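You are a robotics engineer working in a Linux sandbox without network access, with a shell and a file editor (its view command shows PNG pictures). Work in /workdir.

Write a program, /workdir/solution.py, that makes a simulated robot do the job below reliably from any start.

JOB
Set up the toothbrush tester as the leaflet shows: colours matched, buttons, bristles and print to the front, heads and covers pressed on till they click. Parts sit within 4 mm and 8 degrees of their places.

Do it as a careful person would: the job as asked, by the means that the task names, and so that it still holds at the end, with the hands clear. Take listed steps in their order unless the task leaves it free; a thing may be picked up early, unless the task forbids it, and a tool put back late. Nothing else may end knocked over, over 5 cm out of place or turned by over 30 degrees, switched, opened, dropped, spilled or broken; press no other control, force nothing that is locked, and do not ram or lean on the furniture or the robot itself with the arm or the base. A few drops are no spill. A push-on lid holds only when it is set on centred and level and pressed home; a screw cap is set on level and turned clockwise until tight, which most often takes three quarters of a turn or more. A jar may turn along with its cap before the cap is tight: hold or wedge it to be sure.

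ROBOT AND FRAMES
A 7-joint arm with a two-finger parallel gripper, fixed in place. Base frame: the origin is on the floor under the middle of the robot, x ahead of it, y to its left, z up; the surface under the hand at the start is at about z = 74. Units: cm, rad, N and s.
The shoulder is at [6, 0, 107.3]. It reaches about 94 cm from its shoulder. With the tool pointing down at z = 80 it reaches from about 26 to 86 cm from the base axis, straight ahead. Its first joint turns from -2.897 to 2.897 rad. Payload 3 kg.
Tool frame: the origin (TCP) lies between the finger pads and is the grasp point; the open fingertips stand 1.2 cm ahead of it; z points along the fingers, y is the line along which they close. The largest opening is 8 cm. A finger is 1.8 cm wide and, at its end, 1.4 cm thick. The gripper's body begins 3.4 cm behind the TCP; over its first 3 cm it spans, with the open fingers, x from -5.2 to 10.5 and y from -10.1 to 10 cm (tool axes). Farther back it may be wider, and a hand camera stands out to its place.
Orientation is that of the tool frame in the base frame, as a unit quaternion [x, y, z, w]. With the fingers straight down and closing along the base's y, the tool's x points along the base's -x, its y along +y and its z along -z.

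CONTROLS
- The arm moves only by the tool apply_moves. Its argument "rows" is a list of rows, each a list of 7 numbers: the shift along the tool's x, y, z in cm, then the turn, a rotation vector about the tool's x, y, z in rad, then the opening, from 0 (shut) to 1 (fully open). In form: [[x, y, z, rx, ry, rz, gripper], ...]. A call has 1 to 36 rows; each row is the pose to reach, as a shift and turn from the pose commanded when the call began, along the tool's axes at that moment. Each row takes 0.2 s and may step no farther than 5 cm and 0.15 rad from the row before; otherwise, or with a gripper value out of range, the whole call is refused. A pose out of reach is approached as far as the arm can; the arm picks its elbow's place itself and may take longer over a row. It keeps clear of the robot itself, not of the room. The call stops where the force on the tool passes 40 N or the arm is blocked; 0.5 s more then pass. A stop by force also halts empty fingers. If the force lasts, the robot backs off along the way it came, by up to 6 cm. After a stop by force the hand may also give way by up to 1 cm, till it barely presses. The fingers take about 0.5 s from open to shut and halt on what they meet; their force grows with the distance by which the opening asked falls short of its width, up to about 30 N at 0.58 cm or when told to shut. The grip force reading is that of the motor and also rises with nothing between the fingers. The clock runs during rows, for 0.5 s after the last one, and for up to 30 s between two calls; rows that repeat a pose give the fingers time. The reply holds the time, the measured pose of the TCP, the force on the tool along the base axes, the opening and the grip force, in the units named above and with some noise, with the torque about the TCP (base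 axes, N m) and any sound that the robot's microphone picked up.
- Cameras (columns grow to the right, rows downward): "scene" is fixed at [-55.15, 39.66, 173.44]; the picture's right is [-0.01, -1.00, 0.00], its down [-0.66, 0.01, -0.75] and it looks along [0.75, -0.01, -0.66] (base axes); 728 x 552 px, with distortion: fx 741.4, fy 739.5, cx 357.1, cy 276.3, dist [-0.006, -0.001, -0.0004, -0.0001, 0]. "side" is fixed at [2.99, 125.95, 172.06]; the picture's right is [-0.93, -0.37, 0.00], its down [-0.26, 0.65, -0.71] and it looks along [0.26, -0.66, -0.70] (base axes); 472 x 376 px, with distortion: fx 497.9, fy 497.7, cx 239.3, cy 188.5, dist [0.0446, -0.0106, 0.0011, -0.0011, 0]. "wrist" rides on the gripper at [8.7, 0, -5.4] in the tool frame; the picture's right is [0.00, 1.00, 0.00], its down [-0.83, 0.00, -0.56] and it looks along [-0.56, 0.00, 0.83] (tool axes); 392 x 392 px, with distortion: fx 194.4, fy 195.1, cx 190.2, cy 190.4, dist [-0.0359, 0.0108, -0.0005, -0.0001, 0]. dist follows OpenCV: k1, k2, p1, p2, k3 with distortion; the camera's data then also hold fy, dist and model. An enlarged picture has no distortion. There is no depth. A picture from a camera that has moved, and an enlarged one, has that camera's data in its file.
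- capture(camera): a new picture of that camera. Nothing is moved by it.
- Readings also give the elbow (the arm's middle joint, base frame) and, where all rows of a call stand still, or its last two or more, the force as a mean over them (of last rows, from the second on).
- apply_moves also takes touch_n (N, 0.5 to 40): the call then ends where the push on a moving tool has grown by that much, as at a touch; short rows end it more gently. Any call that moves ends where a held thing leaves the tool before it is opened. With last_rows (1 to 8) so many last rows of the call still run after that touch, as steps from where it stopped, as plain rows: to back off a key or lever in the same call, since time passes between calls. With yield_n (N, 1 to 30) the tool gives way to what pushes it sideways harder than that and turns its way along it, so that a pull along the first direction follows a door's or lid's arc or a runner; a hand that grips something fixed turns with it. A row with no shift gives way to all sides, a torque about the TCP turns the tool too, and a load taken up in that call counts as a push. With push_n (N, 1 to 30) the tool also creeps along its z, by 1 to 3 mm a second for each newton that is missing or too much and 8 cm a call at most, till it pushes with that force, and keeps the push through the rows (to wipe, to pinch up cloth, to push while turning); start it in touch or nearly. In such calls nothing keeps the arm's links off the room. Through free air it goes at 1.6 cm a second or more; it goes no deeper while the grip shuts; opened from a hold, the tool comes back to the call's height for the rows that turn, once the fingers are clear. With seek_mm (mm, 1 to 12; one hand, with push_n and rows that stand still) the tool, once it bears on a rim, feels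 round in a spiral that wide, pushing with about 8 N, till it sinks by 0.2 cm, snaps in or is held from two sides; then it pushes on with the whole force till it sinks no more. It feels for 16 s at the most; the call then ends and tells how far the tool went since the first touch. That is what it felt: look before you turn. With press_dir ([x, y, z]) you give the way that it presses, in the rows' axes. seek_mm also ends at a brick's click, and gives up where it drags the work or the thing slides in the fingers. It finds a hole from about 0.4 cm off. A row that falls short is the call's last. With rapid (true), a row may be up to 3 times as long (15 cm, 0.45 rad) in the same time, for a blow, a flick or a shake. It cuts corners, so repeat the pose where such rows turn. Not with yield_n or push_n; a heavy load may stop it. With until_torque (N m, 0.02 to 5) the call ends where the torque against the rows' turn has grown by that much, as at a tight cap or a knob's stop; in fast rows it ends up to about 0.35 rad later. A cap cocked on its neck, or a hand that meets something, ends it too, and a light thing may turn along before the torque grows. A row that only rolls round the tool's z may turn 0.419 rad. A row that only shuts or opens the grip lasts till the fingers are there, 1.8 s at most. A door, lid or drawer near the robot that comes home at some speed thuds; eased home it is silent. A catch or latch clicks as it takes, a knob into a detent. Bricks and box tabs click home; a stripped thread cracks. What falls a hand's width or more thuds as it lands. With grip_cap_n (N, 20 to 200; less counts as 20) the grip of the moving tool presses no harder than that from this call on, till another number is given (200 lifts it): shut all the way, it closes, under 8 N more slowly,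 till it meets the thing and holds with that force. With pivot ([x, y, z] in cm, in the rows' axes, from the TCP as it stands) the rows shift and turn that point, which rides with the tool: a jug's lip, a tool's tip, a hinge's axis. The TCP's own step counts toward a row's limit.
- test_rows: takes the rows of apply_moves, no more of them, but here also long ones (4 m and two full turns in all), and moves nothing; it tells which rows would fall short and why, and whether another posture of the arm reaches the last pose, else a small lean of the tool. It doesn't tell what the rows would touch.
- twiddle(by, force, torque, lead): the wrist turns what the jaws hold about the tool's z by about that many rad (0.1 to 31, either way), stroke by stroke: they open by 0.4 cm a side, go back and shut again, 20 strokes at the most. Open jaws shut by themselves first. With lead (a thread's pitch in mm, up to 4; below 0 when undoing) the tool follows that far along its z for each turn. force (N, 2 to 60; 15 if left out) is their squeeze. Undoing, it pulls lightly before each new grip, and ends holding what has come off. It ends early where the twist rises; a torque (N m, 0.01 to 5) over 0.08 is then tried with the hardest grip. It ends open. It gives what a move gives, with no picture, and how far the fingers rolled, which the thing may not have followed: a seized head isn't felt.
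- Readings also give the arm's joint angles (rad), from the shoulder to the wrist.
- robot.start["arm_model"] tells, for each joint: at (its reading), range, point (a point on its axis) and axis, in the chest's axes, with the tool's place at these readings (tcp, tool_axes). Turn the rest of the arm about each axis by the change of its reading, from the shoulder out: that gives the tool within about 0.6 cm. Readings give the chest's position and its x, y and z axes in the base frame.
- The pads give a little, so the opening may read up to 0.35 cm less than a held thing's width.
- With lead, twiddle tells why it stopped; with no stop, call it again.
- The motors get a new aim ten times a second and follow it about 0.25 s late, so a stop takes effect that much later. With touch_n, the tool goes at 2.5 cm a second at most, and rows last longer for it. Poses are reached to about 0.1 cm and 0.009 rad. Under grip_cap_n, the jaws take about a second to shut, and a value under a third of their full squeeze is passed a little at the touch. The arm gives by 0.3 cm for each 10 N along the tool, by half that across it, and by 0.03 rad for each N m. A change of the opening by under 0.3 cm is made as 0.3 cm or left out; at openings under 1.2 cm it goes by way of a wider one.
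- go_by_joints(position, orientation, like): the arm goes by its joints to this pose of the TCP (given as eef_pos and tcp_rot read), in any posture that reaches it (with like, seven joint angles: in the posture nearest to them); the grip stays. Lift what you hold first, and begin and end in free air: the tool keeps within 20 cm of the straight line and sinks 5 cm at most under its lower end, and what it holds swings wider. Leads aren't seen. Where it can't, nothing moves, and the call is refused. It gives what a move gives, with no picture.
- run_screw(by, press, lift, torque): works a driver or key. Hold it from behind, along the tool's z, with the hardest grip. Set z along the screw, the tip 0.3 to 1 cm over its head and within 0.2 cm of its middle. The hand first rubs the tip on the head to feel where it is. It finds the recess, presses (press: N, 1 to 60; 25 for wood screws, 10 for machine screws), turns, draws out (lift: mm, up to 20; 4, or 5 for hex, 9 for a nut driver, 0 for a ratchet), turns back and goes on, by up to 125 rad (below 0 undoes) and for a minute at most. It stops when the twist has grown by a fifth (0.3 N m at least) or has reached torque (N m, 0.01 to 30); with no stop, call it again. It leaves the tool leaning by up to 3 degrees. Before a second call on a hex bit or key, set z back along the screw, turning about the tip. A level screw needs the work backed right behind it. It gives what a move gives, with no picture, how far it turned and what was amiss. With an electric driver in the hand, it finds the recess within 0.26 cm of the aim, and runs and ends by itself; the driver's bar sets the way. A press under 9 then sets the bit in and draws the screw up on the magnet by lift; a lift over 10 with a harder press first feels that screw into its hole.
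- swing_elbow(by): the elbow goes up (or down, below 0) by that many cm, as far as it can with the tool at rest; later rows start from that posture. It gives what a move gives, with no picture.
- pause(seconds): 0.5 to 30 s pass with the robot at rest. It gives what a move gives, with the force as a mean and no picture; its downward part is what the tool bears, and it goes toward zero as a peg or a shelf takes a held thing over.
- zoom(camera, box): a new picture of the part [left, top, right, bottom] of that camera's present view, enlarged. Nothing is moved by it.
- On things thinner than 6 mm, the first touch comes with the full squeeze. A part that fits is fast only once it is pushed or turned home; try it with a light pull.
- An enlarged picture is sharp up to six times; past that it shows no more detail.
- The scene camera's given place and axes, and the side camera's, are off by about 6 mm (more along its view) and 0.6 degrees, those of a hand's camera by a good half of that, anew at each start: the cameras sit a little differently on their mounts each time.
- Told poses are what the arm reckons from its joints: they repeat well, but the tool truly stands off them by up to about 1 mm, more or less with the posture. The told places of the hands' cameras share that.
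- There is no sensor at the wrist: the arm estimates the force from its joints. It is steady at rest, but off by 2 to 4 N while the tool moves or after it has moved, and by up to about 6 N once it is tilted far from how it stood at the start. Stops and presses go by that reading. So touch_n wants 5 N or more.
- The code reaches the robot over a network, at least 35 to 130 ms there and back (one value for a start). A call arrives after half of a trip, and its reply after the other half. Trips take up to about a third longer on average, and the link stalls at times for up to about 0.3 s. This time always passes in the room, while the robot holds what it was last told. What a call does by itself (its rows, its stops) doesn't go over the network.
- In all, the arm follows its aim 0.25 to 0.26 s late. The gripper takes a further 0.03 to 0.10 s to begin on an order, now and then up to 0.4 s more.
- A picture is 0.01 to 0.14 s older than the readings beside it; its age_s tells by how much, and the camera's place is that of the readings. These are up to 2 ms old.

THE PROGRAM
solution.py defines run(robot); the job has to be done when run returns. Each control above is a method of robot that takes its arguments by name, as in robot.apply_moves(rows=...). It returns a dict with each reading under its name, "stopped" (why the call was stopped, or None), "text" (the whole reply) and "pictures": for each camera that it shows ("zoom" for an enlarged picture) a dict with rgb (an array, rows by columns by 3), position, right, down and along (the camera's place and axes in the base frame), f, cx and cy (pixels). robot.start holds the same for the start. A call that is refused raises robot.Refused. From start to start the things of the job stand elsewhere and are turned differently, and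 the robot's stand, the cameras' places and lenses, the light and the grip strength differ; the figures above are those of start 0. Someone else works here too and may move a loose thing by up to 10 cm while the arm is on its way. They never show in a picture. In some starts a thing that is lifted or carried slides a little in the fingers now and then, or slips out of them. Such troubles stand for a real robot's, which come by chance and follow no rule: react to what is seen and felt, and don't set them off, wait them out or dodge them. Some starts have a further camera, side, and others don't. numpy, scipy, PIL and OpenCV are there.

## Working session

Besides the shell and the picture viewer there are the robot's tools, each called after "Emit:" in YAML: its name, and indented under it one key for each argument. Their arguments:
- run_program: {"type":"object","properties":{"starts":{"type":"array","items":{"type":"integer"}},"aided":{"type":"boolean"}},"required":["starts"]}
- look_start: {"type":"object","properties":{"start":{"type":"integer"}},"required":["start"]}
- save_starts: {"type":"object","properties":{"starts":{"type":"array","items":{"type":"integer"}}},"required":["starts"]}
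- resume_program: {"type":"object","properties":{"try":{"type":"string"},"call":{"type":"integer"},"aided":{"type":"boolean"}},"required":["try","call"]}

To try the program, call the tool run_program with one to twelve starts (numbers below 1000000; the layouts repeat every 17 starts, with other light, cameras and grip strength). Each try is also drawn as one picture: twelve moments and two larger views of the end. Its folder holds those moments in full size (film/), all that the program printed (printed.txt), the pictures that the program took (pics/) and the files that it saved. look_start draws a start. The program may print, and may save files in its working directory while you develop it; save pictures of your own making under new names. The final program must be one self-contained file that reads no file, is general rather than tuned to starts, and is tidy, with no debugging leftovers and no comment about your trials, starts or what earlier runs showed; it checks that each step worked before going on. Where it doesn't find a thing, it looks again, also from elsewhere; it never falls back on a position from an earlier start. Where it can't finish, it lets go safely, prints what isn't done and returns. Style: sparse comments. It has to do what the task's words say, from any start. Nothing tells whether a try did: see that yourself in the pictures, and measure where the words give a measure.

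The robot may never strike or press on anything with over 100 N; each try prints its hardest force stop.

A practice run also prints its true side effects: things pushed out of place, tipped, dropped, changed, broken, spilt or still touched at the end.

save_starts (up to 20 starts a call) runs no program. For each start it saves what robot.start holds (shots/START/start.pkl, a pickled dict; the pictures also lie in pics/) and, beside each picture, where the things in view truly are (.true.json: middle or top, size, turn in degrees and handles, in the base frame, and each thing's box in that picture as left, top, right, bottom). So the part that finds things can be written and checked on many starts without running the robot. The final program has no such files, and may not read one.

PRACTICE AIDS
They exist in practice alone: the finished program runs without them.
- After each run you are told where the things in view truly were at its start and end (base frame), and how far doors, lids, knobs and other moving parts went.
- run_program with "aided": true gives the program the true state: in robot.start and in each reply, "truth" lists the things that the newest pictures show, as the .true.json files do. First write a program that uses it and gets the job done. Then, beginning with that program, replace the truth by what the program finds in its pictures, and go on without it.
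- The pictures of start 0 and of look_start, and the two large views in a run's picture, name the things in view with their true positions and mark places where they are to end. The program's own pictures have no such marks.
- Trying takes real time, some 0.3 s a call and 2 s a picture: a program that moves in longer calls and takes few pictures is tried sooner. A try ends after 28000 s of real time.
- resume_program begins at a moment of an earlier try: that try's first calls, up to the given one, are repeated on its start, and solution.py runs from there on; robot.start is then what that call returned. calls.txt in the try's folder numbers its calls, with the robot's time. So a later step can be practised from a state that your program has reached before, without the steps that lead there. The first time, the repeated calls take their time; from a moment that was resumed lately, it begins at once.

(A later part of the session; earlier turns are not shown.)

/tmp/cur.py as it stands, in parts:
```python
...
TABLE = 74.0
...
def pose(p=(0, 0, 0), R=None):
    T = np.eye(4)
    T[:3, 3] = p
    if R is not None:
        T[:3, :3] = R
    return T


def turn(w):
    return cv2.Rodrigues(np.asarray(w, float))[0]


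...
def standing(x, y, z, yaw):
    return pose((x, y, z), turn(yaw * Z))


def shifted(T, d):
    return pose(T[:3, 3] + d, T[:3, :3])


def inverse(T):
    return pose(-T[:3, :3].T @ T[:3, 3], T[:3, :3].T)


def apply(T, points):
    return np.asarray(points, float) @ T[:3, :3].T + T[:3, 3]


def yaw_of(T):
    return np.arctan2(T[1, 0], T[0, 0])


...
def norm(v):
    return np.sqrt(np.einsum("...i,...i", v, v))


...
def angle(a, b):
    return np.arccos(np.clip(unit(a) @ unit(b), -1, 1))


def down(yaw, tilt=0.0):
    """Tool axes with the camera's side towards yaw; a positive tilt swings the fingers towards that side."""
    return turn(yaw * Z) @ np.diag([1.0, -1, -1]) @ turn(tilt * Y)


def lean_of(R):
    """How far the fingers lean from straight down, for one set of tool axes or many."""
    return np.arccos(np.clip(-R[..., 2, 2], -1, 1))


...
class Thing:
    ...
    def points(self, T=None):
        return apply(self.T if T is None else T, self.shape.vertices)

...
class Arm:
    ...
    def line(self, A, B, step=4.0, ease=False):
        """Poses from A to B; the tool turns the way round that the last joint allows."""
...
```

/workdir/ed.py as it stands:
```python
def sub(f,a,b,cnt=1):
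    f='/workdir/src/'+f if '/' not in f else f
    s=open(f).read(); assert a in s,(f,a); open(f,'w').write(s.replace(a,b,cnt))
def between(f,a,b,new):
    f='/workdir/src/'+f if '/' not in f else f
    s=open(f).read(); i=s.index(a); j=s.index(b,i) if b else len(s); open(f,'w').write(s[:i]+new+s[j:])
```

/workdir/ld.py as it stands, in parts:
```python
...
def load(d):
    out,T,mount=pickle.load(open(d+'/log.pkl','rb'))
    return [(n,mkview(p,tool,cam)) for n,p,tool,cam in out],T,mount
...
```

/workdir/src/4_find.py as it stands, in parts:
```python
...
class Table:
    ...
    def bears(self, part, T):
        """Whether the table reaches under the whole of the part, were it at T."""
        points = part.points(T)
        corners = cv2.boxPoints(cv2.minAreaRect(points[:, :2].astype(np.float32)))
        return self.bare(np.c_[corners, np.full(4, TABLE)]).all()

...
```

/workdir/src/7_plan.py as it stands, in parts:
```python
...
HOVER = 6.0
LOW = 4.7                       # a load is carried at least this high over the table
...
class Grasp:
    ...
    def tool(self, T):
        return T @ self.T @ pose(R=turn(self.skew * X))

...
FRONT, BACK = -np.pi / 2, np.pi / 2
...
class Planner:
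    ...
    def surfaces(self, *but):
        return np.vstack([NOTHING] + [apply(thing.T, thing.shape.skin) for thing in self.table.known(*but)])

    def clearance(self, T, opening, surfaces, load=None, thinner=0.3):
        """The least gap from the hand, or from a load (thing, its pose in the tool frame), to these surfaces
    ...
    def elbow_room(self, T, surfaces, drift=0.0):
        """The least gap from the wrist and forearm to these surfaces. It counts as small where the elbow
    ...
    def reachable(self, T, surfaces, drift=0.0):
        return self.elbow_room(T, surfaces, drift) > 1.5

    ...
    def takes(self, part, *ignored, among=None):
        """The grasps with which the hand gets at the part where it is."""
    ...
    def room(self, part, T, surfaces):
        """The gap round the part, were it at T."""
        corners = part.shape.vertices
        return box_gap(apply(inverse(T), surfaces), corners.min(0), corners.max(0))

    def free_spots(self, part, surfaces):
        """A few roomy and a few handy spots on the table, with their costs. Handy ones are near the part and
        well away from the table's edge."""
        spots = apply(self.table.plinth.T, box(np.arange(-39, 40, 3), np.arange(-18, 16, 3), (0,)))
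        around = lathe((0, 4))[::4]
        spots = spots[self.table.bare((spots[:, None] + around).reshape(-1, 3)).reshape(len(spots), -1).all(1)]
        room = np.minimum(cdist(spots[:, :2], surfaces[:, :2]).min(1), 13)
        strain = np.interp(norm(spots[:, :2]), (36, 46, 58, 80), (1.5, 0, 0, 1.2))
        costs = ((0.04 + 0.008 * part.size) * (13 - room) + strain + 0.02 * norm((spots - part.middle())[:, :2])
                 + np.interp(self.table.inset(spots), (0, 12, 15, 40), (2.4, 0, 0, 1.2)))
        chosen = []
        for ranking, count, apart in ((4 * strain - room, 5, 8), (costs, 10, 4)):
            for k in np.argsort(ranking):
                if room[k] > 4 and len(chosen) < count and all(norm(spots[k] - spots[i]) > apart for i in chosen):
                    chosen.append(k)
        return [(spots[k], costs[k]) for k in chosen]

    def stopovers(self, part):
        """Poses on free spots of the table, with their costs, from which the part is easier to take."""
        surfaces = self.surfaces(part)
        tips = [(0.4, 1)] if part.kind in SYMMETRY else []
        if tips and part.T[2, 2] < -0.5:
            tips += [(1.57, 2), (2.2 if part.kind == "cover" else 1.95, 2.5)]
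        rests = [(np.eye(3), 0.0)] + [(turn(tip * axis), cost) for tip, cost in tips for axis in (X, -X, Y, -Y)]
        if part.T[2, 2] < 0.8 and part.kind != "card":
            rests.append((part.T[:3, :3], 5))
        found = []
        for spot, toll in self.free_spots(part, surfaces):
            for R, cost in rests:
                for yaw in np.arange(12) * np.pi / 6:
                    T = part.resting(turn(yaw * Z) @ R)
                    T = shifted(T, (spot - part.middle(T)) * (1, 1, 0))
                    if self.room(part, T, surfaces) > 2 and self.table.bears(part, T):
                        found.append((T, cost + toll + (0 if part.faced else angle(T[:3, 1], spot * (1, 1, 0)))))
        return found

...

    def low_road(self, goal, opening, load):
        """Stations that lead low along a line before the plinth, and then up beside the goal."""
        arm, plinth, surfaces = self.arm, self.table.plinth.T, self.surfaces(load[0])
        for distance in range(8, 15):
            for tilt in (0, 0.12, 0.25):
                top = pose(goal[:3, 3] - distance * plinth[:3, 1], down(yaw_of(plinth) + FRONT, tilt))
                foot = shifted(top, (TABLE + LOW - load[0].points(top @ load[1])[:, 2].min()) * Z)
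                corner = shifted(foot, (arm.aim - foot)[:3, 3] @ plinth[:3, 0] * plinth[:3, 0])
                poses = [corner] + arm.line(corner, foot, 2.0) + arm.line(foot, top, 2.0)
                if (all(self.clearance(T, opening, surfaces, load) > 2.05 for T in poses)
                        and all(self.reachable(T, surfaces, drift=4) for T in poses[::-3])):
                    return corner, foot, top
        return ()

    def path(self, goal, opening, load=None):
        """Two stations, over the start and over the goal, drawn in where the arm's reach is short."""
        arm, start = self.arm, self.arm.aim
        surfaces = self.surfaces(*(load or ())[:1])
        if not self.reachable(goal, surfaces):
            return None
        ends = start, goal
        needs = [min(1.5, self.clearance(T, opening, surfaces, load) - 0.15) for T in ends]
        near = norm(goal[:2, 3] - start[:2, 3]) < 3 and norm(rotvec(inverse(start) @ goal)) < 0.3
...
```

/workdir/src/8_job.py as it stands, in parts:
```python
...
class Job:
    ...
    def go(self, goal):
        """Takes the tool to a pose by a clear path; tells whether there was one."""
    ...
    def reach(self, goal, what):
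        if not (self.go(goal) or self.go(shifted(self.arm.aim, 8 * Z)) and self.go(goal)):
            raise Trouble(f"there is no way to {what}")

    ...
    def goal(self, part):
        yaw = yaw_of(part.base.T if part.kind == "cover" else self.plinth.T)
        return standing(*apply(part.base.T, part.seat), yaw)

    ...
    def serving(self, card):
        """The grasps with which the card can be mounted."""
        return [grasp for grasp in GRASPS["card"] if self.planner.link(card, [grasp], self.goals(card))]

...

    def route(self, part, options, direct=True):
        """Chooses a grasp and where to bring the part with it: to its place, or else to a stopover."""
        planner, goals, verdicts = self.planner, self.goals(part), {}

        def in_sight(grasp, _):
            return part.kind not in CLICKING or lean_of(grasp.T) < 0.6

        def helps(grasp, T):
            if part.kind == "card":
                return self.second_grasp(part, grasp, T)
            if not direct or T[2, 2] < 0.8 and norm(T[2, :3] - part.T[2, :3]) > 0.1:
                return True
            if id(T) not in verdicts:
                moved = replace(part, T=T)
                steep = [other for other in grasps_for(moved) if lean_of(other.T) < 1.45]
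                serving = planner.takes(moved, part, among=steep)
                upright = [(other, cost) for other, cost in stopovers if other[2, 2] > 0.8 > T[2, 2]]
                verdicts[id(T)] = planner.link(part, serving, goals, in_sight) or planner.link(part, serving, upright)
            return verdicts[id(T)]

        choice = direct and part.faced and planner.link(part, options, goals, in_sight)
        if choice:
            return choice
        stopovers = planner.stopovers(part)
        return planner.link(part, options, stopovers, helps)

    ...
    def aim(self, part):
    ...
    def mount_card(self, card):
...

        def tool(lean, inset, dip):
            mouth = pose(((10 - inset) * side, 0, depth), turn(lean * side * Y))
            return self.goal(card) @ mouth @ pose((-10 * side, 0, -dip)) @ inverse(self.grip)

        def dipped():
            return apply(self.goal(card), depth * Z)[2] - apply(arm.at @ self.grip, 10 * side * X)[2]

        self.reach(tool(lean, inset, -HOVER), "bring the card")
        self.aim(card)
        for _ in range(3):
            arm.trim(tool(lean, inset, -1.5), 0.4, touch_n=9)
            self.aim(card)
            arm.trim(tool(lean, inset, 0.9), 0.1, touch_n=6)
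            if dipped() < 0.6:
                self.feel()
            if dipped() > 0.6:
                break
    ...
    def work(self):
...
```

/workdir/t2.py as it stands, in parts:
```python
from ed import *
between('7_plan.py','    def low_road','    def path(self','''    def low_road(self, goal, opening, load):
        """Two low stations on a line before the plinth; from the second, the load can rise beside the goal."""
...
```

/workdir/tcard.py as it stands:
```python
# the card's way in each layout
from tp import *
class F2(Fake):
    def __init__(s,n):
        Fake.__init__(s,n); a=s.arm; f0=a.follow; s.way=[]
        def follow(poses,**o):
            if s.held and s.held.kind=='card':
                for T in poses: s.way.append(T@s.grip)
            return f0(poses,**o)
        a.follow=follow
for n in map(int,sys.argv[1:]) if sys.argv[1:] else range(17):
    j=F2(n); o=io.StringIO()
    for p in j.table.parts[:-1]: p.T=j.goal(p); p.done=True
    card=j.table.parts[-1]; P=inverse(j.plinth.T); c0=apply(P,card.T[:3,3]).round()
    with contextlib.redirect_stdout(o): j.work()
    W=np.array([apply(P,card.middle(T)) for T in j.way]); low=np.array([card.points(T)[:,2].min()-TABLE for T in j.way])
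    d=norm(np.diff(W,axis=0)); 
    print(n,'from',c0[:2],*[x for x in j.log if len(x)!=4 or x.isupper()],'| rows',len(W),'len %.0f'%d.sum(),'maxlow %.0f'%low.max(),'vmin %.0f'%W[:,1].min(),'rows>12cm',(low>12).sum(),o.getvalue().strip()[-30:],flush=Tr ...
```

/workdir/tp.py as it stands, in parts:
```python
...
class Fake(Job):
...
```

```bash
cd /workdir && cat > tcard2.py <<'EOF'
from tp import *
import time
def free(pl,A,B,surf,load,need=2.05):
    poses=pl.arm.line(A,B,2.0)
    return all(pl.clearance(T,1,surf,load)>need for T in poses) and all(pl.reachable(T,surf,drift=4) for T in poses[::-3])
for n in map(int,sys.argv[1:]) if sys.argv[1:] else range(17):
    j=Fake(n); pl=j.planner
    for p in j.table.parts[:-1]: p.T=j.goal(p); p.done=True
    card=j.table.parts[-1]; P=inverse(j.plinth.T); surf=pl.surfaces(card)
    print('==',n,'plinth r %.0f'%norm(j.plinth.T[:2,3]),'base uv',apply(P,[0,0,0])[:2].round(),'card',apply(P,card.T[:3,3])[:2].round(),'yaw %.2f'%yaw_of(P@card.T),'headholder',apply(P,j.table.holders['head'].T[:3,3])[:2].round(),'handleholder',apply(P,j.table.holders['handle'].T[:3,3])[:2].round(),'leaflet',apply(P,j.table.leaflet.T[:3,3])[:2].round())
    print('  takes',[(int(g.T[0,3]),round(lean_of(g.T),2),round(g.cost,1)) for g in pl.takes(card)])
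    sv=j.serving(card); print('  serving',[(int(g.T[0,3]),round(lean_of(g.T),2),round(g.cost,1)) for g in sv])
    print('  spots',[(apply(P,s)[:2].round().tolist(),round(c,1)) for s,c in pl.free_spots(card,surf)])
    for g in sv:
        if g.cost>2 or lean_of(g.T)>1: continue
        side=np.sign(g.T[0,3]); grip=inverse(g.T); load=(card,grip)
        G=shifted(j.goal(card)@pose((8.8*side,0,1.8),turn(0.13*side*Y))@pose((-10*side,0,6))@g.T,0*Z)
        ok=[]
        for yaw in (0,.3,.6,.9,1.2):
            row=''
            for dv in (2,0,-2,-4):
                for du in (11,13):
                    pivot=j.goal(card)@pose((du*side,dv,0))
                    V=pivot@standing(0,0,0,-side*yaw)@pose((10*side,0,0))@inverse(j.goal(card))@G
                    row+='X' if free(pl,V,G,surf,load) and pl.reachable(V,surf,4) else ('r' if pl.reachable(V,surf,4) else '.')
                row+=' '
            ok.append(row)
        print('  side',side,ok)
EOF
export OMP_NUM_THREADS=1 OPENBLAS_NUM_THREADS=1; python tcard2.py | sed 's/np.float64//g'
```

```text
== 0 plinth r 57 base uv [ -0. -57.] card [27. 14.] yaw 0.10 headholder [27. -7.] handleholder [-26.  -7.] leaflet [ 6. 25.]
  takes [(-9, (0.0), 0.0), (-9, (0.3), (0.8)), (-9, (0.0), 2.5), (-9, (0.3), (3.3)), (9, (0.0), 0.0), (9, (0.3), 0.0), (9, (0.0), 2.5), (9, (0.3), 2.5)]
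  serving [(-9, (0.97), 2.5), (-9, (1.08), 2.5), (-9, (1.2), 2.5), (9, (0.97), 0.0), (9, (1.08), 0.0), (9, (1.2), 0.0), (9, (0.97), 2.5), (9, (1.08), 2.5), (9, (1.2), 2.5)]
  spots [([-27.0, 9.0], (2.7)), ([39.0, -18.0], (2.7)), ([-36.0, 9.0], (3.0)), ([30.0, -18.0], (2.8)), ([-39.0, -18.0], (3.7)), ([12.0, -12.0], (2.1)), ([24.0, 3.0], (2.2)), ([6.0, -12.0], (2.3)), ([30.0, 3.0], (2.4)), ([39.0, -12.0], (2.4))]
  side 1.0 ['XX XX XX rr ', 'XX XX XX rr ', 'XX rX rr rr ', 'rr rr rr rr ', '.r rr rr rr ']
== 1 plinth r 62 base uv [  5. -62.] card [22. 13.] yaw 0.05 headholder [23. -6.] handleholder [-28.   8.] leaflet [-3. 23.]
  takes [(-9, (0.0), 0.0), (-9, (0.3), (0.8)), (-9, (0.0), 2.5), (-9, (0.3), (3.3)), (9, (0.0), 0.0), (9, (0.3), 0.0), (9, (0.6), (0.2)), (9, (0.0), 2.5), (9, (0.3), 2.5), (9, (0.6), (2.7))]
  serving [(-9, (0.97), 2.5), (-9, (1.08), 2.5), (-9, (1.2), 2.5), (9, (0.97), 0.0), (9, (1.08), 0.0), (9, (1.2), 0.0), (9, (0.97), 2.5), (9, (1.08), 2.5), (9, (1.2), 2.5)]
  spots [([-27.0, -18.0], (2.5)), ([-18.0, -18.0], (2.3)), ([-36.0, -18.0], (2.7)), ([-30.0, -9.0], (1.4)), ([-9.0, -18.0], (2.4)), ([-24.0, -12.0], (1.2)), ([-33.0, -12.0], (1.6)), ([-36.0, -9.0], (1.7)), ([39.0, -12.0], (1.7)), ([-21.0, -9.0], (1.8))]
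  side 1.0 ['XX XX XX rr ', 'XX XX XX rr ', 'XX rX rr rr ', 'rr rr rr rr ', '.. .. .. .. ']
== 2 plinth r 52 base uv [ -5. -52.] card [32. 12.] yaw 0.14 headholder [26. -8.] handleholder [-28.  -6.] leaflet [-10.  22.]
  takes [(-9, (0.0), 0.0), (-9, (0.0), 2.5), (9, (0.0), 0.0), (9, (0.3), 0.0), (9, (0.0), 2.5), (9, (0.3), 2.5)]
  serving [(-9, (0.97), 2.5), (-9, (1.08), 2.5), (-9, (1.2), 2.5), (9, (0.97), 0.0), (9, (1.08), 0.0), (9, (1.2), 0.0), (9, (0.97), 2.5), (9, (1.08), 2.5), (9, (1.2), 2.5)]
  spots [([-24.0, 9.0], (2.6)), ([-39.0, 9.0], (3.1)), ([-39.0, -18.0], (3.6)), ([39.0, -18.0], (2.9)), ([27.0, -18.0], (3.0)), ([24.0, 0.0], (2.3)), ([30.0, 0.0], (2.4)), ([18.0, 0.0], (2.4)), ([39.0, -12.0], (2.4)), ([39.0, -0.0], (2.4))]
  side 1.0 ['XX XX XX rr ', 'XX XX XX rr ', 'XX rX rr rr ', 'rr rr rr rr ', 'rr rr rr rr ']
== 3 plinth r 52 base uv [  5. -52.] card [26. 10.] yaw 0.47 headholder [28. -3.] handleholder [-31.  -1.] leaflet [-10.  19.]
  takes [(-9, (0.0), (2.6)), (-9, (0.3), (3.0)), (9, (0.0), 0.0), (9, (0.3), 0.0), (9, (0.6), 0.0), (9, (0.0), 2.5), (9, (0.3), 2.5), (9, (0.6), 2.5)]
  serving [(-9, (0.97), 2.5), (-9, (1.08), 2.5), (-9, (1.2), 2.5), (9, (0.97), 0.0), (9, (1.08), 0.0), (9, (1.2), 0.0), (9, (0.97), 2.5), (9, (1.08), 2.5), (9, (1.2), 2.5)]
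  spots [([-33.0, -18.0], (2.6)), ([39.0, -18.0], (2.0)), ([-24.0, -15.0], (1.9)), ([30.0, -18.0], (2.6)), ([-15.0, -18.0], (3.5)), ([-21.0, -12.0], (1.6)), ([30.0, -12.0], (1.8)), ([39.0, -12.0], (1.8)), ([33.0, -15.0], (1.9)), ([-27.0, -12.0], (2.0))]
  side 1.0 ['XX XX XX rr ', 'XX XX XX rr ', 'XX rX rr rr ', 'rr rr rr rr ', '.r .. .. .. ']
== 4 plinth r 57 base uv [  5. -56.] card [34. 11.] yaw -0.12 headholder [27. -4.] handleholder [-29.  -5.] leaflet [13. 22.]
  takes [(-9, (0.0), 0.0), (-9, (0.3), (0.2)), (-9, (0.0), 2.5), (-9, (0.3), (2.7)), (9, (0.0), 0.0), (9, (0.3), 0.0), (9, (0.6), 0.0), (9, (0.97), (0.6)), (9, (0.0), 2.5), (9, (0.3), 2.5), (9, (0.6), 2.5), (9, (0.97), (3.1))]
  serving [(-9, (0.97), 2.5), (-9, (1.08), 2.5), (-9, (1.2), 2.5), (9, (0.97), 0.0), (9, (1.08), 0.0), (9, (1.2), 0.0), (9, (0.97), 2.5), (9, (1.08), 2.5), (9, (1.2), 2.5)]
  spots [([39.0, -18.0], (1.9)), ([30.0, -18.0], (2.2)), ([-39.0, -18.0], (3.2)), ([-30.0, -18.0], (3.3)), ([-12.0, -18.0], (3.2)), ([39.0, -12.0], (1.7)), ([36.0, -15.0], (1.9)), ([33.0, -12.0], (1.9)), ([27.0, -12.0], (2.1)), ([15.0, -12.0], (2.2))]
  side 1.0 ['XX XX XX rr ', 'XX XX XX rr ', 'XX rX rr rr ', 'rr rr rr rr ', '.. .. .. .. ']
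== 5 plinth r 66 base uv [ -0. -66.] card [34.  9.] yaw -0.19 headholder [27. -6.] handleholder [-28.   3.] leaflet [ 4. 23.]
  takes [(-9, (0.0), 0.0), (-9, (0.3), (0.5)), (-9, (0.0), 2.5), (-9, (0.3), (3.0)), (9, (0.0), (0.3)), (9, (0.0), (2.8))]
  serving [(-9, (0.97), 2.5), (-9, (1.08), 2.5), (-9, (1.2), 2.5), (9, (0.97), 0.0), (9, (1.08), 0.0), (9, (1.2), 0.0), (9, (0.97), 2.5), (9, (1.08), 2.5), (9, (1.2), 2.5)]
  spots [([-27.0, -18.0], (2.6)), ([-18.0, -18.0], (2.5)), ([-36.0, -18.0], (2.9)), ([12.0, -18.0], (2.2)), ([-3.0, -18.0], (2.4)), ([-30.0, -12.0], (1.9)), ([-24.0, -12.0], (1.9)), ([-36.0, -12.0], (2.0)), ([-21.0, -15.0], (2.0)), ([15.0, -12.0], (2.0))]
  side 1.0 ['.. .. .. rr ', 'XX XX XX rr ', 'XX rX rr rr ', 'rr rr rr rr ', '.. .. .. .. ']
== 6 plinth r 62 base uv [  5. -61.] card [31.  7.] yaw 0.10 headholder [29. -4.] handleholder [-31.   8.] leaflet [-8. 22.]
  takes [(-9, (0.0), 0.0), (-9, (0.3), (0.8)), (-9, (0.0), 2.5), (-9, (0.3), (3.3)), (9, (0.0), 0.0), (9, (0.3), 0.0), (9, (0.6), (0.4)), (9, (0.0), 2.5), (9, (0.3), 2.5), (9, (0.6), (2.9))]
  serving [(-9, (0.97), 2.5), (-9, (1.08), 2.5), (-9, (1.2), 2.5), (9, (0.97), 0.0), (9, (1.08), 0.0), (9, (1.2), 0.0), (9, (0.97), 2.5), (9, (1.08), 2.5), (9, (1.2), 2.5)]
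  spots [([-33.0, -18.0], (2.7)), ([-18.0, -18.0], (2.4)), ([39.0, -18.0], (1.8)), ([-24.0, -12.0], (1.3)), ([-9.0, -18.0], (2.5)), ([-27.0, -9.0], (1.4)), ([39.0, -12.0], (1.5)), ([-30.0, -12.0], (1.5)), ([-33.0, -9.0], (1.7)), ([36.0, -15.0], (1.7))]
  side 1.0 ['XX XX XX rr ', 'XX XX XX rr ', 'XX rX rr rr ', 'rr rr rr rr ', '.. .. .. .. ']
== 7 plinth r 62 base uv [  5. -61.] card [32. 10.] yaw 0.33 headholder [25. -2.] handleholder [-28.  10.] leaflet [-5. 23.]
  takes [(-9, (0.0), 0.0), (-9, (0.3), (0.9)), (-9, (0.6), (0.8)), (-9, (0.0), 2.5), (-9, (0.3), (3.4)), (-9, (0.6), (3.3)), (9, (0.0), 0.0), (9, (0.0), 2.5)]
  serving [(-9, (0.97), 2.5), (-9, (1.08), 2.5), (-9, (1.2), 2.5), (9, (0.97), 0.0), (9, (1.08), 0.0), (9, (1.2), 0.0), (9, (0.97), 2.5), (9, (1.08), 2.5), (9, (1.2), 2.5)]
  spots [([-30.0, -18.0], (2.7)), ([-21.0, -18.0], (2.5)), ([21.0, -18.0], (1.9)), ([39.0, -18.0], (1.9)), ([30.0, -18.0], (1.9)), ([-24.0, -12.0], (1.3)), ([-27.0, -9.0], (1.4)), ([-30.0, -12.0], (1.6)), ([39.0, -12.0], (1.6)), ([18.0, -12.0], (1.7))]
  side 1.0 ['XX XX XX rr ', 'XX XX XX rr ', 'XX rX rr rr ', 'rr rr rr rr ', '.. .. .. .. ']
== 8 plinth r 62 base uv [  5. -62.] card [31.  7.] yaw -0.31 headholder [24. -5.] handleholder [-26.   2.] leaflet [-1. 21.]
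  takes [(-9, (0.0), 0.0), (-9, (0.3), (0.5)), (-9, (0.0), 2.5), (-9, (0.3), (3.0)), (9, (0.0), 0.0), (9, (0.3), 0.0), (9, (0.6), 0.0), (9, (0.97), 0.0), (9, (1.08), 0.0), (9, (1.2), 0.0), (9, (0.0), 2.5), (9, (0.3), 2.5), (9, (0.6), 2.5), (9, (0.97), 2.5), (9, (1.08), 2.5), (9, (1.2), 2.5)]
  serving [(-9, (0.97), 2.5), (-9, (1.08), 2.5), (-9, (1.2), 2.5), (9, (0.97), 0.0), (9, (1.08), 0.0), (9, (1.2), 0.0), (9, (0.97), 2.5), (9, (1.08), 2.5), (9, (1.2), 2.5)]
  spots [([-30.0, -18.0], (2.6)), ([-18.0, -18.0], (2.4)), ([39.0, -18.0], (1.9)), ([-39.0, -18.0], (3.0)), ([-9.0, -18.0], (2.5)), ([39.0, -12.0], (1.6)), ([-21.0, -12.0], (1.7)), ([-24.0, -15.0], (1.9)), ([36.0, -15.0], (2.0)), ([33.0, -12.0], (2.0))]
  side 1.0 ['XX XX XX rr ', 'XX XX XX rr ', 'XX rX rr rr ', 'rr rr rr rr ', '.. .. .. .. ']
== 9 plinth r 51 base uv [ -0. -51.] card [22. 16.] yaw -0.03 headholder [27.  2.] handleholder [-26.  -3.] leaflet [-8. 24.]
  takes [(-9, (0.0), 0.0), (-9, (0.3), (0.0)), (-9, (0.0), 2.5), (-9, (0.3), (2.5)), (-9, (0.6), (3.3)), (9, (0.0), 0.0), (9, (0.3), 0.0), (9, (0.6), (0.0)), (9, (0.0), 2.5), (9, (0.3), 2.5), (9, (0.6), (2.5))]
  serving [(-9, (0.97), 2.5), (-9, (1.08), 2.5), (-9, (1.2), 2.5), (9, (0.97), 0.0), (9, (1.08), 0.0), (9, (1.2), 0.0), (9, (0.97), 2.5), (9, (1.08), 2.5), (9, (1.2), 2.5)]
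  spots [([39.0, -15.0], (1.4)), ([30.0, -15.0], (1.3)), ([-39.0, -18.0], (3.3)), ([-30.0, 12.0], (2.8)), ([21.0, -15.0], (2.0)), ([36.0, -12.0], (0.7)), ([27.0, -12.0], (1.0)), ([39.0, -9.0], (1.1)), ([33.0, -9.0], (1.2)), ([24.0, -9.0], (1.5))]
  side 1.0 ['XX XX XX rr ', 'XX XX XX rr ', 'XX rX rr rr ', 'rr rr rr rr ', 'rr rr rr rr ']
== 10 plinth r 62 base uv [ 10. -62.] card [26. 10.] yaw 0.00 headholder [25. -2.] handleholder [-29.   2.] leaflet [-9. 24.]
  takes [(-9, (0.0), (0.0)), (-9, (0.3), (0.8)), (-9, (0.0), (2.5)), (-9, (0.3), (3.3)), (9, (0.0), 0.0), (9, (0.3), 0.0), (9, (0.6), 0.0), (9, (0.97), 0.0), (9, (1.08), (0.1)), (9, (1.2), (0.5)), (9, (0.0), 2.5), (9, (0.3), 2.5), (9, (0.6), 2.5), (9, (0.97), 2.5), (9, (1.08), (2.6)), (9, (1.2), (3.0))]
  serving [(-9, (0.97), 2.5), (-9, (1.08), 2.5), (-9, (1.2), 2.5), (9, (0.97), 0.0), (9, (1.08), 0.0), (9, (1.2), 0.0), (9, (0.97), 2.5), (9, (1.08), 2.5), (9, (1.2), 2.5)]
  spots [([-27.0, -18.0], (2.5)), ([-18.0, -18.0], (2.3)), ([30.0, -18.0], (1.9)), ([39.0, -18.0], (1.9)), ([21.0, -18.0], (2.0)), ([39.0, -12.0], (1.2)), ([33.0, -12.0], (1.5)), ([36.0, -15.0], (1.5)), ([27.0, -12.0], (1.5)), ([21.0, -12.0], (1.6))]
  side 1.0 ['XX XX XX rr ', 'XX XX XX rr ', 'XX rX rr rr ', 'rr rr rr rr ', '.. .. .. .. ']
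== 11 plinth r 57 base uv [ -0. -57.] card [30. 14.] yaw 0.07 headholder [30.  0.] handleholder [-27.  11.] leaflet [ 2. 24.]
  takes [(-9, (0.0), 0.0), (-9, (0.3), (0.8)), (-9, (0.0), 2.5), (-9, (0.3), (3.3)), (9, (0.0), 0.0), (9, (0.3), 0.0), (9, (0.0), 2.5), (9, (0.3), 2.5)]
  serving [(-9, (0.97), 2.5), (-9, (1.08), 2.5), (-9, (1.2), 2.5), (9, (0.97), 0.0), (9, (1.08), 0.0), (9, (1.2), 0.0), (9, (0.97), 2.5), (9, (1.08), 2.5), (9, (1.2), 2.5)]
  spots [([-39.0, -18.0], (2.8)), ([-33.0, -12.0], (1.5)), ([-24.0, -15.0], (1.9)), ([30.0, -18.0], (1.9)), ([39.0, -18.0], (2.0)), ([24.0, -12.0], (1.1)), ([-27.0, -9.0], (1.2)), ([27.0, -15.0], (1.3)), ([30.0, -12.0], (1.3)), ([21.0, -15.0], (1.4))]
  side 1.0 ['XX XX XX rr ', 'XX XX XX rr ', 'XX rX rr rr ', 'rr rr rr rr ', '.r rr rr rr ']
== 12 plinth r 57 base uv [ -5. -56.] card [33.  7.] yaw 0.21 headholder [30. -4.] handleholder [-24.  -2.] leaflet [-12.  20.]
  takes [(-9, (0.0), 0.0), (-9, (0.6), (0.7)), (-9, (0.0), 2.5), (-9, (0.6), (3.2)), (9, (0.0), 0.0), (9, (0.3), (0.4)), (9, (0.0), 2.5), (9, (0.3), (2.9))]
  serving [(-9, (0.97), 2.5), (-9, (1.08), 2.5), (-9, (1.2), 2.5), (9, (0.97), 0.0), (9, (1.08), 0.0), (9, (1.2), 0.0), (9, (0.97), 2.5), (9, (1.08), 2.5), (9, (1.2), 2.5)]
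  spots [([-39.0, -18.0], (2.9)), ([21.0, -18.0], (1.9)), ([-30.0, -18.0], (2.9)), ([30.0, -18.0], (2.2)), ([-21.0, -18.0], (3.1)), ([18.0, -12.0], (1.7)), ([24.0, -12.0], (1.9)), ([15.0, -15.0], (2.0)), ([27.0, -15.0], (2.0)), ([12.0, -12.0], (2.1))]
  side 1.0 ['X. XX XX rr ', 'XX XX XX rr ', 'XX rX rr rr ', 'rr rr rr rr ', 'rr rr rr rr ']
== 13 plinth r 67 base uv [-10. -67.] card [29. 10.] yaw -0.49 headholder [24. -3.] handleholder [-26.   8.] leaflet [-1. 24.]
  takes [(-9, (0.0), (5.6)), (-9, (0.3), (5.5)), (-9, (0.0), (8.1)), (-9, (0.3), (8.0)), (9, (0.0), (5.2)), (9, (0.3), (5.5)), (9, (0.6), (5.3)), (9, (0.0), (7.7)), (9, (0.3), (8.0)), (9, (0.6), (7.8))]
  serving [(-9, (0.97), 2.5), (-9, (1.08), 2.5), (-9, (1.2), 2.5), (9, (0.97), 0.0), (9, (1.08), 0.0), (9, (1.2), 0.0), (9, (0.97), 2.5), (9, (1.08), 2.5), (9, (1.2), 2.5)]
  spots [([-39.0, -18.0], (2.8)), ([-30.0, -15.0], (2.0)), ([-18.0, -18.0], (2.4)), ([18.0, -18.0], (2.0)), ([3.0, -18.0], (2.3)), ([-24.0, -12.0], (1.2)), ([-27.0, -9.0], (1.3)), ([-33.0, -12.0], (1.5)), ([-36.0, -9.0], (1.6)), ([-39.0, -12.0], (1.7))]
  side 1.0 ['.. .. .. .. ', 'X. XX XX rr ', 'XX rX rr rr ', 'rr rr rr rr ', 'rr rr rr rr ']
== 14 plinth r 53 base uv [-10. -52.] card [26.  7.] yaw 0.16 headholder [26. -6.] handleholder [-25.   1.] leaflet [12. 24.]
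  takes [(-9, (0.0), (0.1)), (-9, (0.0), (2.6)), (9, (0.0), 0.0), (9, (0.3), (0.2)), (9, (0.0), 2.5), (9, (0.3), (2.7))]
  serving [(-9, (0.97), 2.5), (-9, (1.08), 2.5), (-9, (1.2), 2.5), (9, (0.97), 0.0), (9, (1.08), 0.0), (9, (1.2), 0.0), (9, (0.97), 2.5), (9, (1.08), 2.5), (9, (1.2), 2.5)]
  spots [([-39.0, -15.0], (2.1)), ([-39.0, -6.0], (1.9)), ([-30.0, -15.0], (2.6)), ([21.0, -18.0], (2.4)), ([39.0, -18.0], (2.7)), ([-36.0, -12.0], (1.4)), ([-33.0, -9.0], (1.8)), ([15.0, -12.0], (1.9)), ([18.0, -15.0], (2.1)), ([21.0, -12.0], (2.2))]
  side 1.0 ['.. .. .. .. ', 'XX XX XX rr ', 'XX rX rr rr ', 'rr rr rr rr ', 'rr rr rr rr ']
== 15 plinth r 66 base uv [ -0. -66.] card [32.  6.] yaw -0.16 headholder [26. -4.] handleholder [-27.   1.] leaflet [ 3. 21.]
  takes [(-9, (0.0), 0.0), (-9, (0.3), (0.9)), (-9, (0.0), 2.5), (-9, (0.3), (3.4)), (9, (0.0), 0.0), (9, (0.3), 0.0), (9, (0.0), 2.5), (9, (0.3), 2.5)]
  serving [(-9, (0.97), 2.5), (-9, (1.08), 2.5), (-9, (1.2), 2.5), (9, (0.97), 0.0), (9, (1.08), 0.0), (9, (1.2), 0.0), (9, (0.97), 2.5), (9, (1.08), 2.5), (9, (1.2), 2.5)]
  spots [([-27.0, -18.0], (2.6)), ([-18.0, -18.0], (2.4)), ([-36.0, -18.0], (2.9)), ([12.0, -18.0], (2.1)), ([3.0, -18.0], (2.3)), ([-21.0, -12.0], (1.8)), ([-24.0, -15.0], (1.9)), ([12.0, -12.0], (2.0)), ([27.0, -15.0], (2.0)), ([30.0, -18.0], (2.1))]
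  side 1.0 ['.. .. .. rr ', 'XX XX XX rr ', 'XX rX rr rr ', 'rr rr rr rr ', '.. .. .. .. ']
== 16 plinth r 67 base uv [ -5. -67.] card [26. 13.] yaw 0.05 headholder [29. -5.] handleholder [-25.  -0.] leaflet [ 8. 23.]
  takes [(-9, (0.0), 0.0), (-9, (0.3), (0.6)), (-9, (0.0), 2.5), (-9, (0.3), (3.1))]
  serving [(-9, (0.97), 2.5), (-9, (1.08), 2.5), (-9, (1.2), 2.5), (9, (0.97), 0.0), (9, (1.08), 0.0), (9, (1.2), 0.0), (9, (0.97), 2.5), (9, (1.08), 2.5), (9, (1.2), 2.5)]
  spots [([-36.0, -18.0], (2.7)), ([-27.0, -18.0], (2.5)), ([-18.0, -18.0], (2.4)), ([12.0, -18.0], (2.2)), ([-3.0, -18.0], (2.3)), ([-21.0, -12.0], (1.9)), ([15.0, -12.0], (2.0)), ([-24.0, -15.0], (2.1)), ([9.0, -12.0], (2.1)), ([3.0, -12.0], (2.2))]
  side 1.0 ['.. .. .. .. ', 'XX XX XX rr ', 'XX rX rr rr ', 'rr rr rr rr ', 'rr rr rr rr ']
```

```bash
cd /workdir && cat > /tmp/e1.py <<'EOF'
import sys; sys.path.insert(0,'/workdir')
from ed import *
between('7_plan.py','    def low_road(self','    def path(self','''    def passable(self, stations, opening, load):
        surfaces = self.surfaces(load[0])
        poses = stations[:1] + [T for A, B in zip(stations, stations[1:]) for T in self.arm.line(A, B, 2.0)]
        return (all(self.clearance(T, opening, surfaces, load) > 2.05 for T in poses)
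                and all(self.reachable(T, surfaces, drift=4) for T in poses[::-3]))

    def low_road(self, goal, opening, load):
        """Stations that lead low along a line before the plinth, and then up beside the goal."""
        plinth = self.table.plinth.T
        for distance, tilt in product(range(8, 15), (0, 0.12, 0.25)):
            top = pose(goal[:3, 3] - distance * plinth[:3, 1], down(yaw_of(plinth) + FRONT, tilt))
            foot = shifted(top, (TABLE + LOW - load[0].points(top @ load[1])[:, 2].min()) * Z)
            corner = shifted(foot, (self.arm.aim - foot)[:3, 3] @ plinth[:3, 0] * plinth[:3, 0])
            if self.passable([corner, foot, top], opening, load):
                return corner, foot, top
        return ()

    def side_road(self, goal, side, opening, load):
        """Stations that lead the card round the outer brush on that side, rather than over the brushes."""
        plinth = self.table.plinth.T
        start = shifted(self.arm.aim, (goal - self.arm.aim)[2, 3] * Z)
        far_end = inverse(plinth @ pose((-10 * side, 4.6, 0))) @ goal
        for depths, yaw in product(((), (3,), (-7, 3)), (0.3, 0.5, 0.7)):
            stations = [plinth @ standing(12 * side, depth, 0, -yaw * side) @ far_end for depth in depths]
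            if self.passable([start, *stations, goal], opening, load):
                return stations
        return ()

''')
sub('7_plan.py','''    def free_spots(self, part, surfaces):
        """A few roomy and a few handy spots on the table, with their costs. Handy ones are near the part and
        well away from the table's edge."""
''','''    def free_spots(self, part, surfaces, onward):
        """A few roomy and a few handy spots on the table, with their costs. Handy ones are near the part and
        its way onward, and well away from the table's edge."""
''')
sub('7_plan.py','''        chosen = []
        for ranking''','''        if onward is not None:
            costs += 0.08 * norm((spots - onward[:3, 3])[:, :2])
        chosen = []
        for ranking''')
sub('7_plan.py','def stopovers(self, part):','def stopovers(self, part, onward=None):')
sub('7_plan.py','self.free_spots(part, surfaces):','self.free_spots(part, surfaces, onward):')
sub('7_plan.py','''                    if self.room(part, T, surfaces) > 2 and self.table.bears(part, T):
                        found.append((T, cost + toll + (0 if part.faced else angle(T[:3, 1], spot * (1, 1, 0)))))
''','''                    back = onward[:3, 1] if onward is not None else None if part.faced else spot * (1, 1, 0)
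                    if self.room(part, T, surfaces) > 2 and self.table.bears(part, T):
                        found.append((T, cost + toll + (0 if back is None else angle(T[:3, 1], back))))
''')
sub('8_job.py','''        stopovers = planner.stopovers(part)
        return planner.link''','''        stopovers = planner.stopovers(part, self.gate(part, options) if part.kind == "card" else None)
        return planner.link''')
sub('8_job.py','''    def route(self, part''','''    def gate(self, card, options):
        """Where the card, taken with the best of these grasps, turns in towards its slot."""
        serving = self.serving(card)
        costs = [(grasp.cost + other.cost, np.sign(grasp.T[0, 3])) for grasp in options
                 for other in filter(grasp.akin, serving)]
        _, side = min(costs, default=(0, 1))
        return self.plinth.T @ standing(24 * side, -8, 0, -0.4 * side)

    def route(self, part''')
sub('8_job.py','''        self.reach(tool(lean, inset, -HOVER), "bring the card")
''','''        for station in self.planner.side_road(tool(lean, inset, -HOVER), side, arm.opening, (card, self.grip)):
            self.go(station)
        self.reach(tool(lean, inset, -HOVER), "bring the card")
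''')
EOF
python /tmp/e1.py; export OMP_NUM_THREADS=1 OPENBLAS_NUM_THREADS=1; python tcard.py
```

```text
0 from [27. 14.] scar[9,0.00] DOWN[ 12. -12.] RE[9,0.97] SURVEY | rows 206 len 167 maxlow 28 vmin -12 rows>12cm 24 the tester is set up
1 from [22. 13.] scar[9,0.00] DOWN[ 18. -12.] RE[9,0.97] SURVEY | rows 203 len 157 maxlow 28 vmin -12 rows>12cm 23 the tester is set up
2 from [32. 12.] scar[9,0.00] DOWN[30.  0.] RE[9,0.97] SURVEY | rows 176 len 95 maxlow 9 vmin 0 rows>12cm 0 the tester is set up
3 from [26. 10.] scar[9,0.00] DOWN[ 27. -12.] RE[9,0.97] SURVEY | rows 186 len 110 maxlow 9 vmin -12 rows>12cm 0 the tester is set up
4 from [34. 11.] scar[9,0.97] gap2.6 SURVEY | rows 108 len 53 maxlow 9 vmin 5 rows>12cm 0 the tester is set up
5 from [34.  9.] scar[9,0.00] gap3.9 DOWN[ 21. -12.] RE[9,0.97] SURVEY | rows 185 len 111 maxlow 9 vmin -12 rows>12cm 0 the tester is set up
6 from [31.  7.] scar[9,0.00] DOWN[ 15. -12.] RE[9,0.97] SURVEY | rows 190 len 117 maxlow 9 vmin -12 rows>12cm 0 the tester is set up
7 from [32. 10.] scar[9,0.00] DOWN[ 24. -12.] RE[9,0.97] SURVEY | rows 186 len 111 maxlow 9 vmin -12 rows>12cm 0 the tester is set up
8 from [31.  7.] scar[9,0.97] SURVEY | rows 106 len 50 maxlow 9 vmin 5 rows>12cm 0 the tester is set up
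9 from [22. 16.] scar[9,0.00] DOWN[ 27. -12.] RE[9,0.97] SURVEY | rows 186 len 116 maxlow 9 vmin -12 rows>12cm 0 the tester is set up
10 from [26. 10.] FEWVIEWS scar[9,0.97] SURVEY FEWVIEWS | rows 105 len 45 maxlow 9 vmin 5 rows>12cm 0 the tester is set up
11 from [30. 14.] scar[9,0.00] DOWN[ 24. -12.] RE[9,0.97] SURVEY | rows 186 len 113 maxlow 9 vmin -12 rows>12cm 0 the tester is set up
12 from [33.  7.] scar[9,0.00] DOWN[ 21. -12.] RE[9,0.97] SURVEY | rows 185 len 110 maxlow 9 vmin -12 rows>12cm 0 the tester is set up
13 from [29. 10.] scar[9,0.00!]s DOWN[ 21. -12.] RE[9,0.97] SURVEY | rows 206 len 112 maxlow 9 vmin -12 rows>12cm 0 the tester is set up
14 from [26.  7.] scar[9,0.00] DOWN[ 21. -12.] RE[9,0.97] SURVEY | rows 184 len 106 maxlow 9 vmin -12 rows>12cm 0 the tester is set up
15 from [32.  6.] scar[9,0.00] DOWN[ 24. -12.] RE[9,0.97] SURVEY | rows 183 len 106 maxlow 9 vmin -12 rows>12cm 0 the tester is set up
16 from [26. 13.] scar[-9,0.00!] DOWN[-21. -12.] RE[-9,0.97] SURVEY | rows 207 len 179 maxlow 28 vmin -12 rows>12cm 30 the tester is set up
```

```bash
cd /workdir && cat > /tmp/t3.py <<'EOF'
import sys; sys.path.insert(0,'/workdir')
import os; os.chdir('/workdir')
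from tp import *
for n in (0,1,16):
    j=Fake(n); o=io.StringIO()
    for p in j.table.parts[:-1]: p.T=j.goal(p); p.done=True
    P=inverse(j.plinth.T); sr=j.planner.side_road
    def w(goal,side,op,load):
        T=P@j.arm.aim@load[1]; print(n,'start',T[:3,3],'yaw',yaw_of(T),file=sys.stderr); r=sr(goal,side,op,load); print(len(r),file=sys.stderr)
        pl=j.planner; surf=pl.surfaces(load[0]); plinth=j.plinth.T
        start = shifted(j.arm.aim, (goal - j.arm.aim)[2, 3] * Z)
        far_end = inverse(plinth @ pose((-10 * side, 4.6, 0))) @ goal
        st=[start]+[plinth @ standing(12 * side, depth, 0, -.3 * side) @ far_end for depth in (-7,3)]+[goal]
        for A,B in zip(st,st[1:]):
            ps=j.arm.line(A,B,2.0); print(len(ps),min(pl.clearance(T,op,surf,load) for T in ps),min(pl.elbow_room(T,surf,4) for T in ps),file=sys.stderr)
        return r
    j.planner.side_road=w
    with contextlib.redirect_stdout(o): j.work()
EOF
export OMP_NUM_THREADS=1 OPENBLAS_NUM_THREADS=1; python /tmp/t3.py
```

```text
0 start [ 12. -12.   6.] yaw -0.26179938779914935
2
6 5.116132247353778 10.938375419498758
5 2.589623240499442 10.99940682306173
12 2.4428351336460765 10.338456955279707
1 start [ 18. -12.   6.] yaw -0.26179938779914935
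2
3 5.52985651468209 10.936586940948697
5 2.5896232404994315 10.197822486328631
12 2.4428351336460765 9.693296396176327
16 start [-21. -12.   6.] yaw 0.26179938779914896
1
2 5.5512222875546975 10.729612924786242
5 2.589623240499442 7.881819844727406
12 2.4428351336460907 7.820133500844268
```

```bash
cd /workdir && cat > /tmp/e2.py <<'EOF'
import sys; sys.path.insert(0,'/workdir')
from ed import *
sub('8_job.py','standing(24 * side, -8, 0, -0.4 * side)','standing(28 * side, -7, 0, -0.4 * side)')
sub('7_plan.py','costs += 0.08 * norm','costs += 0.12 * norm')
EOF
python /tmp/e2.py; export OMP_NUM_THREADS=1 OPENBLAS_NUM_THREADS=1; python tcard.py
```

```text
0 from [27. 14.] scar[9,0.00] DOWN[27.  3.] RE[9,0.97] SURVEY | rows 175 len 90 maxlow 9 vmin 3 rows>12cm 0 the tester is set up
1 from [22. 13.] scar[9,0.00] DOWN[39. -9.] RE[9,0.97] SURVEY | rows 192 len 122 maxlow 9 vmin -9 rows>12cm 0 the tester is set up
2 from [32. 12.] scar[9,0.00] DOWN[27. -0.] RE[9,0.97] SURVEY | rows 175 len 93 maxlow 9 vmin -0 rows>12cm 0 the tester is set up
3 from [26. 10.] scar[9,0.00] DOWN[ 30. -12.] RE[9,0.97] SURVEY | rows 186 len 112 maxlow 9 vmin -12 rows>12cm 0 the tester is set up
4 from [34. 11.] scar[9,0.97] gap2.6 SURVEY | rows 108 len 53 maxlow 9 vmin 5 rows>12cm 0 the tester is set up
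5 from [34.  9.] scar[9,0.00] gap3.9 DOWN[ 21. -12.] RE[9,0.97] SURVEY | rows 185 len 111 maxlow 9 vmin -12 rows>12cm 0 the tester is set up
6 from [31.  7.] scar[9,0.00] DOWN[ 39. -12.] RE[9,0.97] SURVEY | rows 187 len 116 maxlow 9 vmin -12 rows>12cm 0 the tester is set up
7 from [32. 10.] scar[9,0.00] DOWN[ 27. -12.] RE[9,0.97] SURVEY | rows 186 len 111 maxlow 9 vmin -12 rows>12cm 0 the tester is set up
8 from [31.  7.] scar[9,0.97] SURVEY | rows 106 len 50 maxlow 9 vmin 5 rows>12cm 0 the tester is set up
9 from [22. 16.] scar[9,0.00] DOWN[ 27. -12.] RE[9,0.97] SURVEY | rows 186 len 116 maxlow 9 vmin -12 rows>12cm 0 the tester is set up
10 from [26. 10.] FEWVIEWS scar[9,0.97] SURVEY FEWVIEWS | rows 105 len 45 maxlow 9 vmin 5 rows>12cm 0 the tester is set up
11 from [30. 14.] scar[9,0.00] DOWN[ 27. -12.] RE[9,0.97] SURVEY | rows 186 len 113 maxlow 9 vmin -12 rows>12cm 0 the tester is set up
12 from [33.  7.] scar[9,0.00] DOWN[ 27. -12.] RE[9,0.97] SURVEY | rows 184 len 108 maxlow 9 vmin -12 rows>12cm 0 the tester is set up
13 from [29. 10.] scar[9,0.00!]s DOWN[ 27. -12.] RE[9,0.97] SURVEY | rows 206 len 112 maxlow 9 vmin -12 rows>12cm 0 the tester is set up
14 from [26.  7.] scar[9,0.00] DOWN[ 21. -12.] RE[9,0.97] SURVEY | rows 184 len 106 maxlow 9 vmin -12 rows>12cm 0 the tester is set up
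15 from [32.  6.] scar[9,0.00] DOWN[ 27. -12.] RE[9,0.97] SURVEY | rows 183 len 106 maxlow 9 vmin -12 rows>12cm 0 the tester is set up
16 from [26. 13.] scar[-9,0.00!] DOWN[-24. -12.] RE[-9,0.97] SURVEY | rows 208 len 182 maxlow 28 vmin -12 rows>12cm 31 the tester is set up
```

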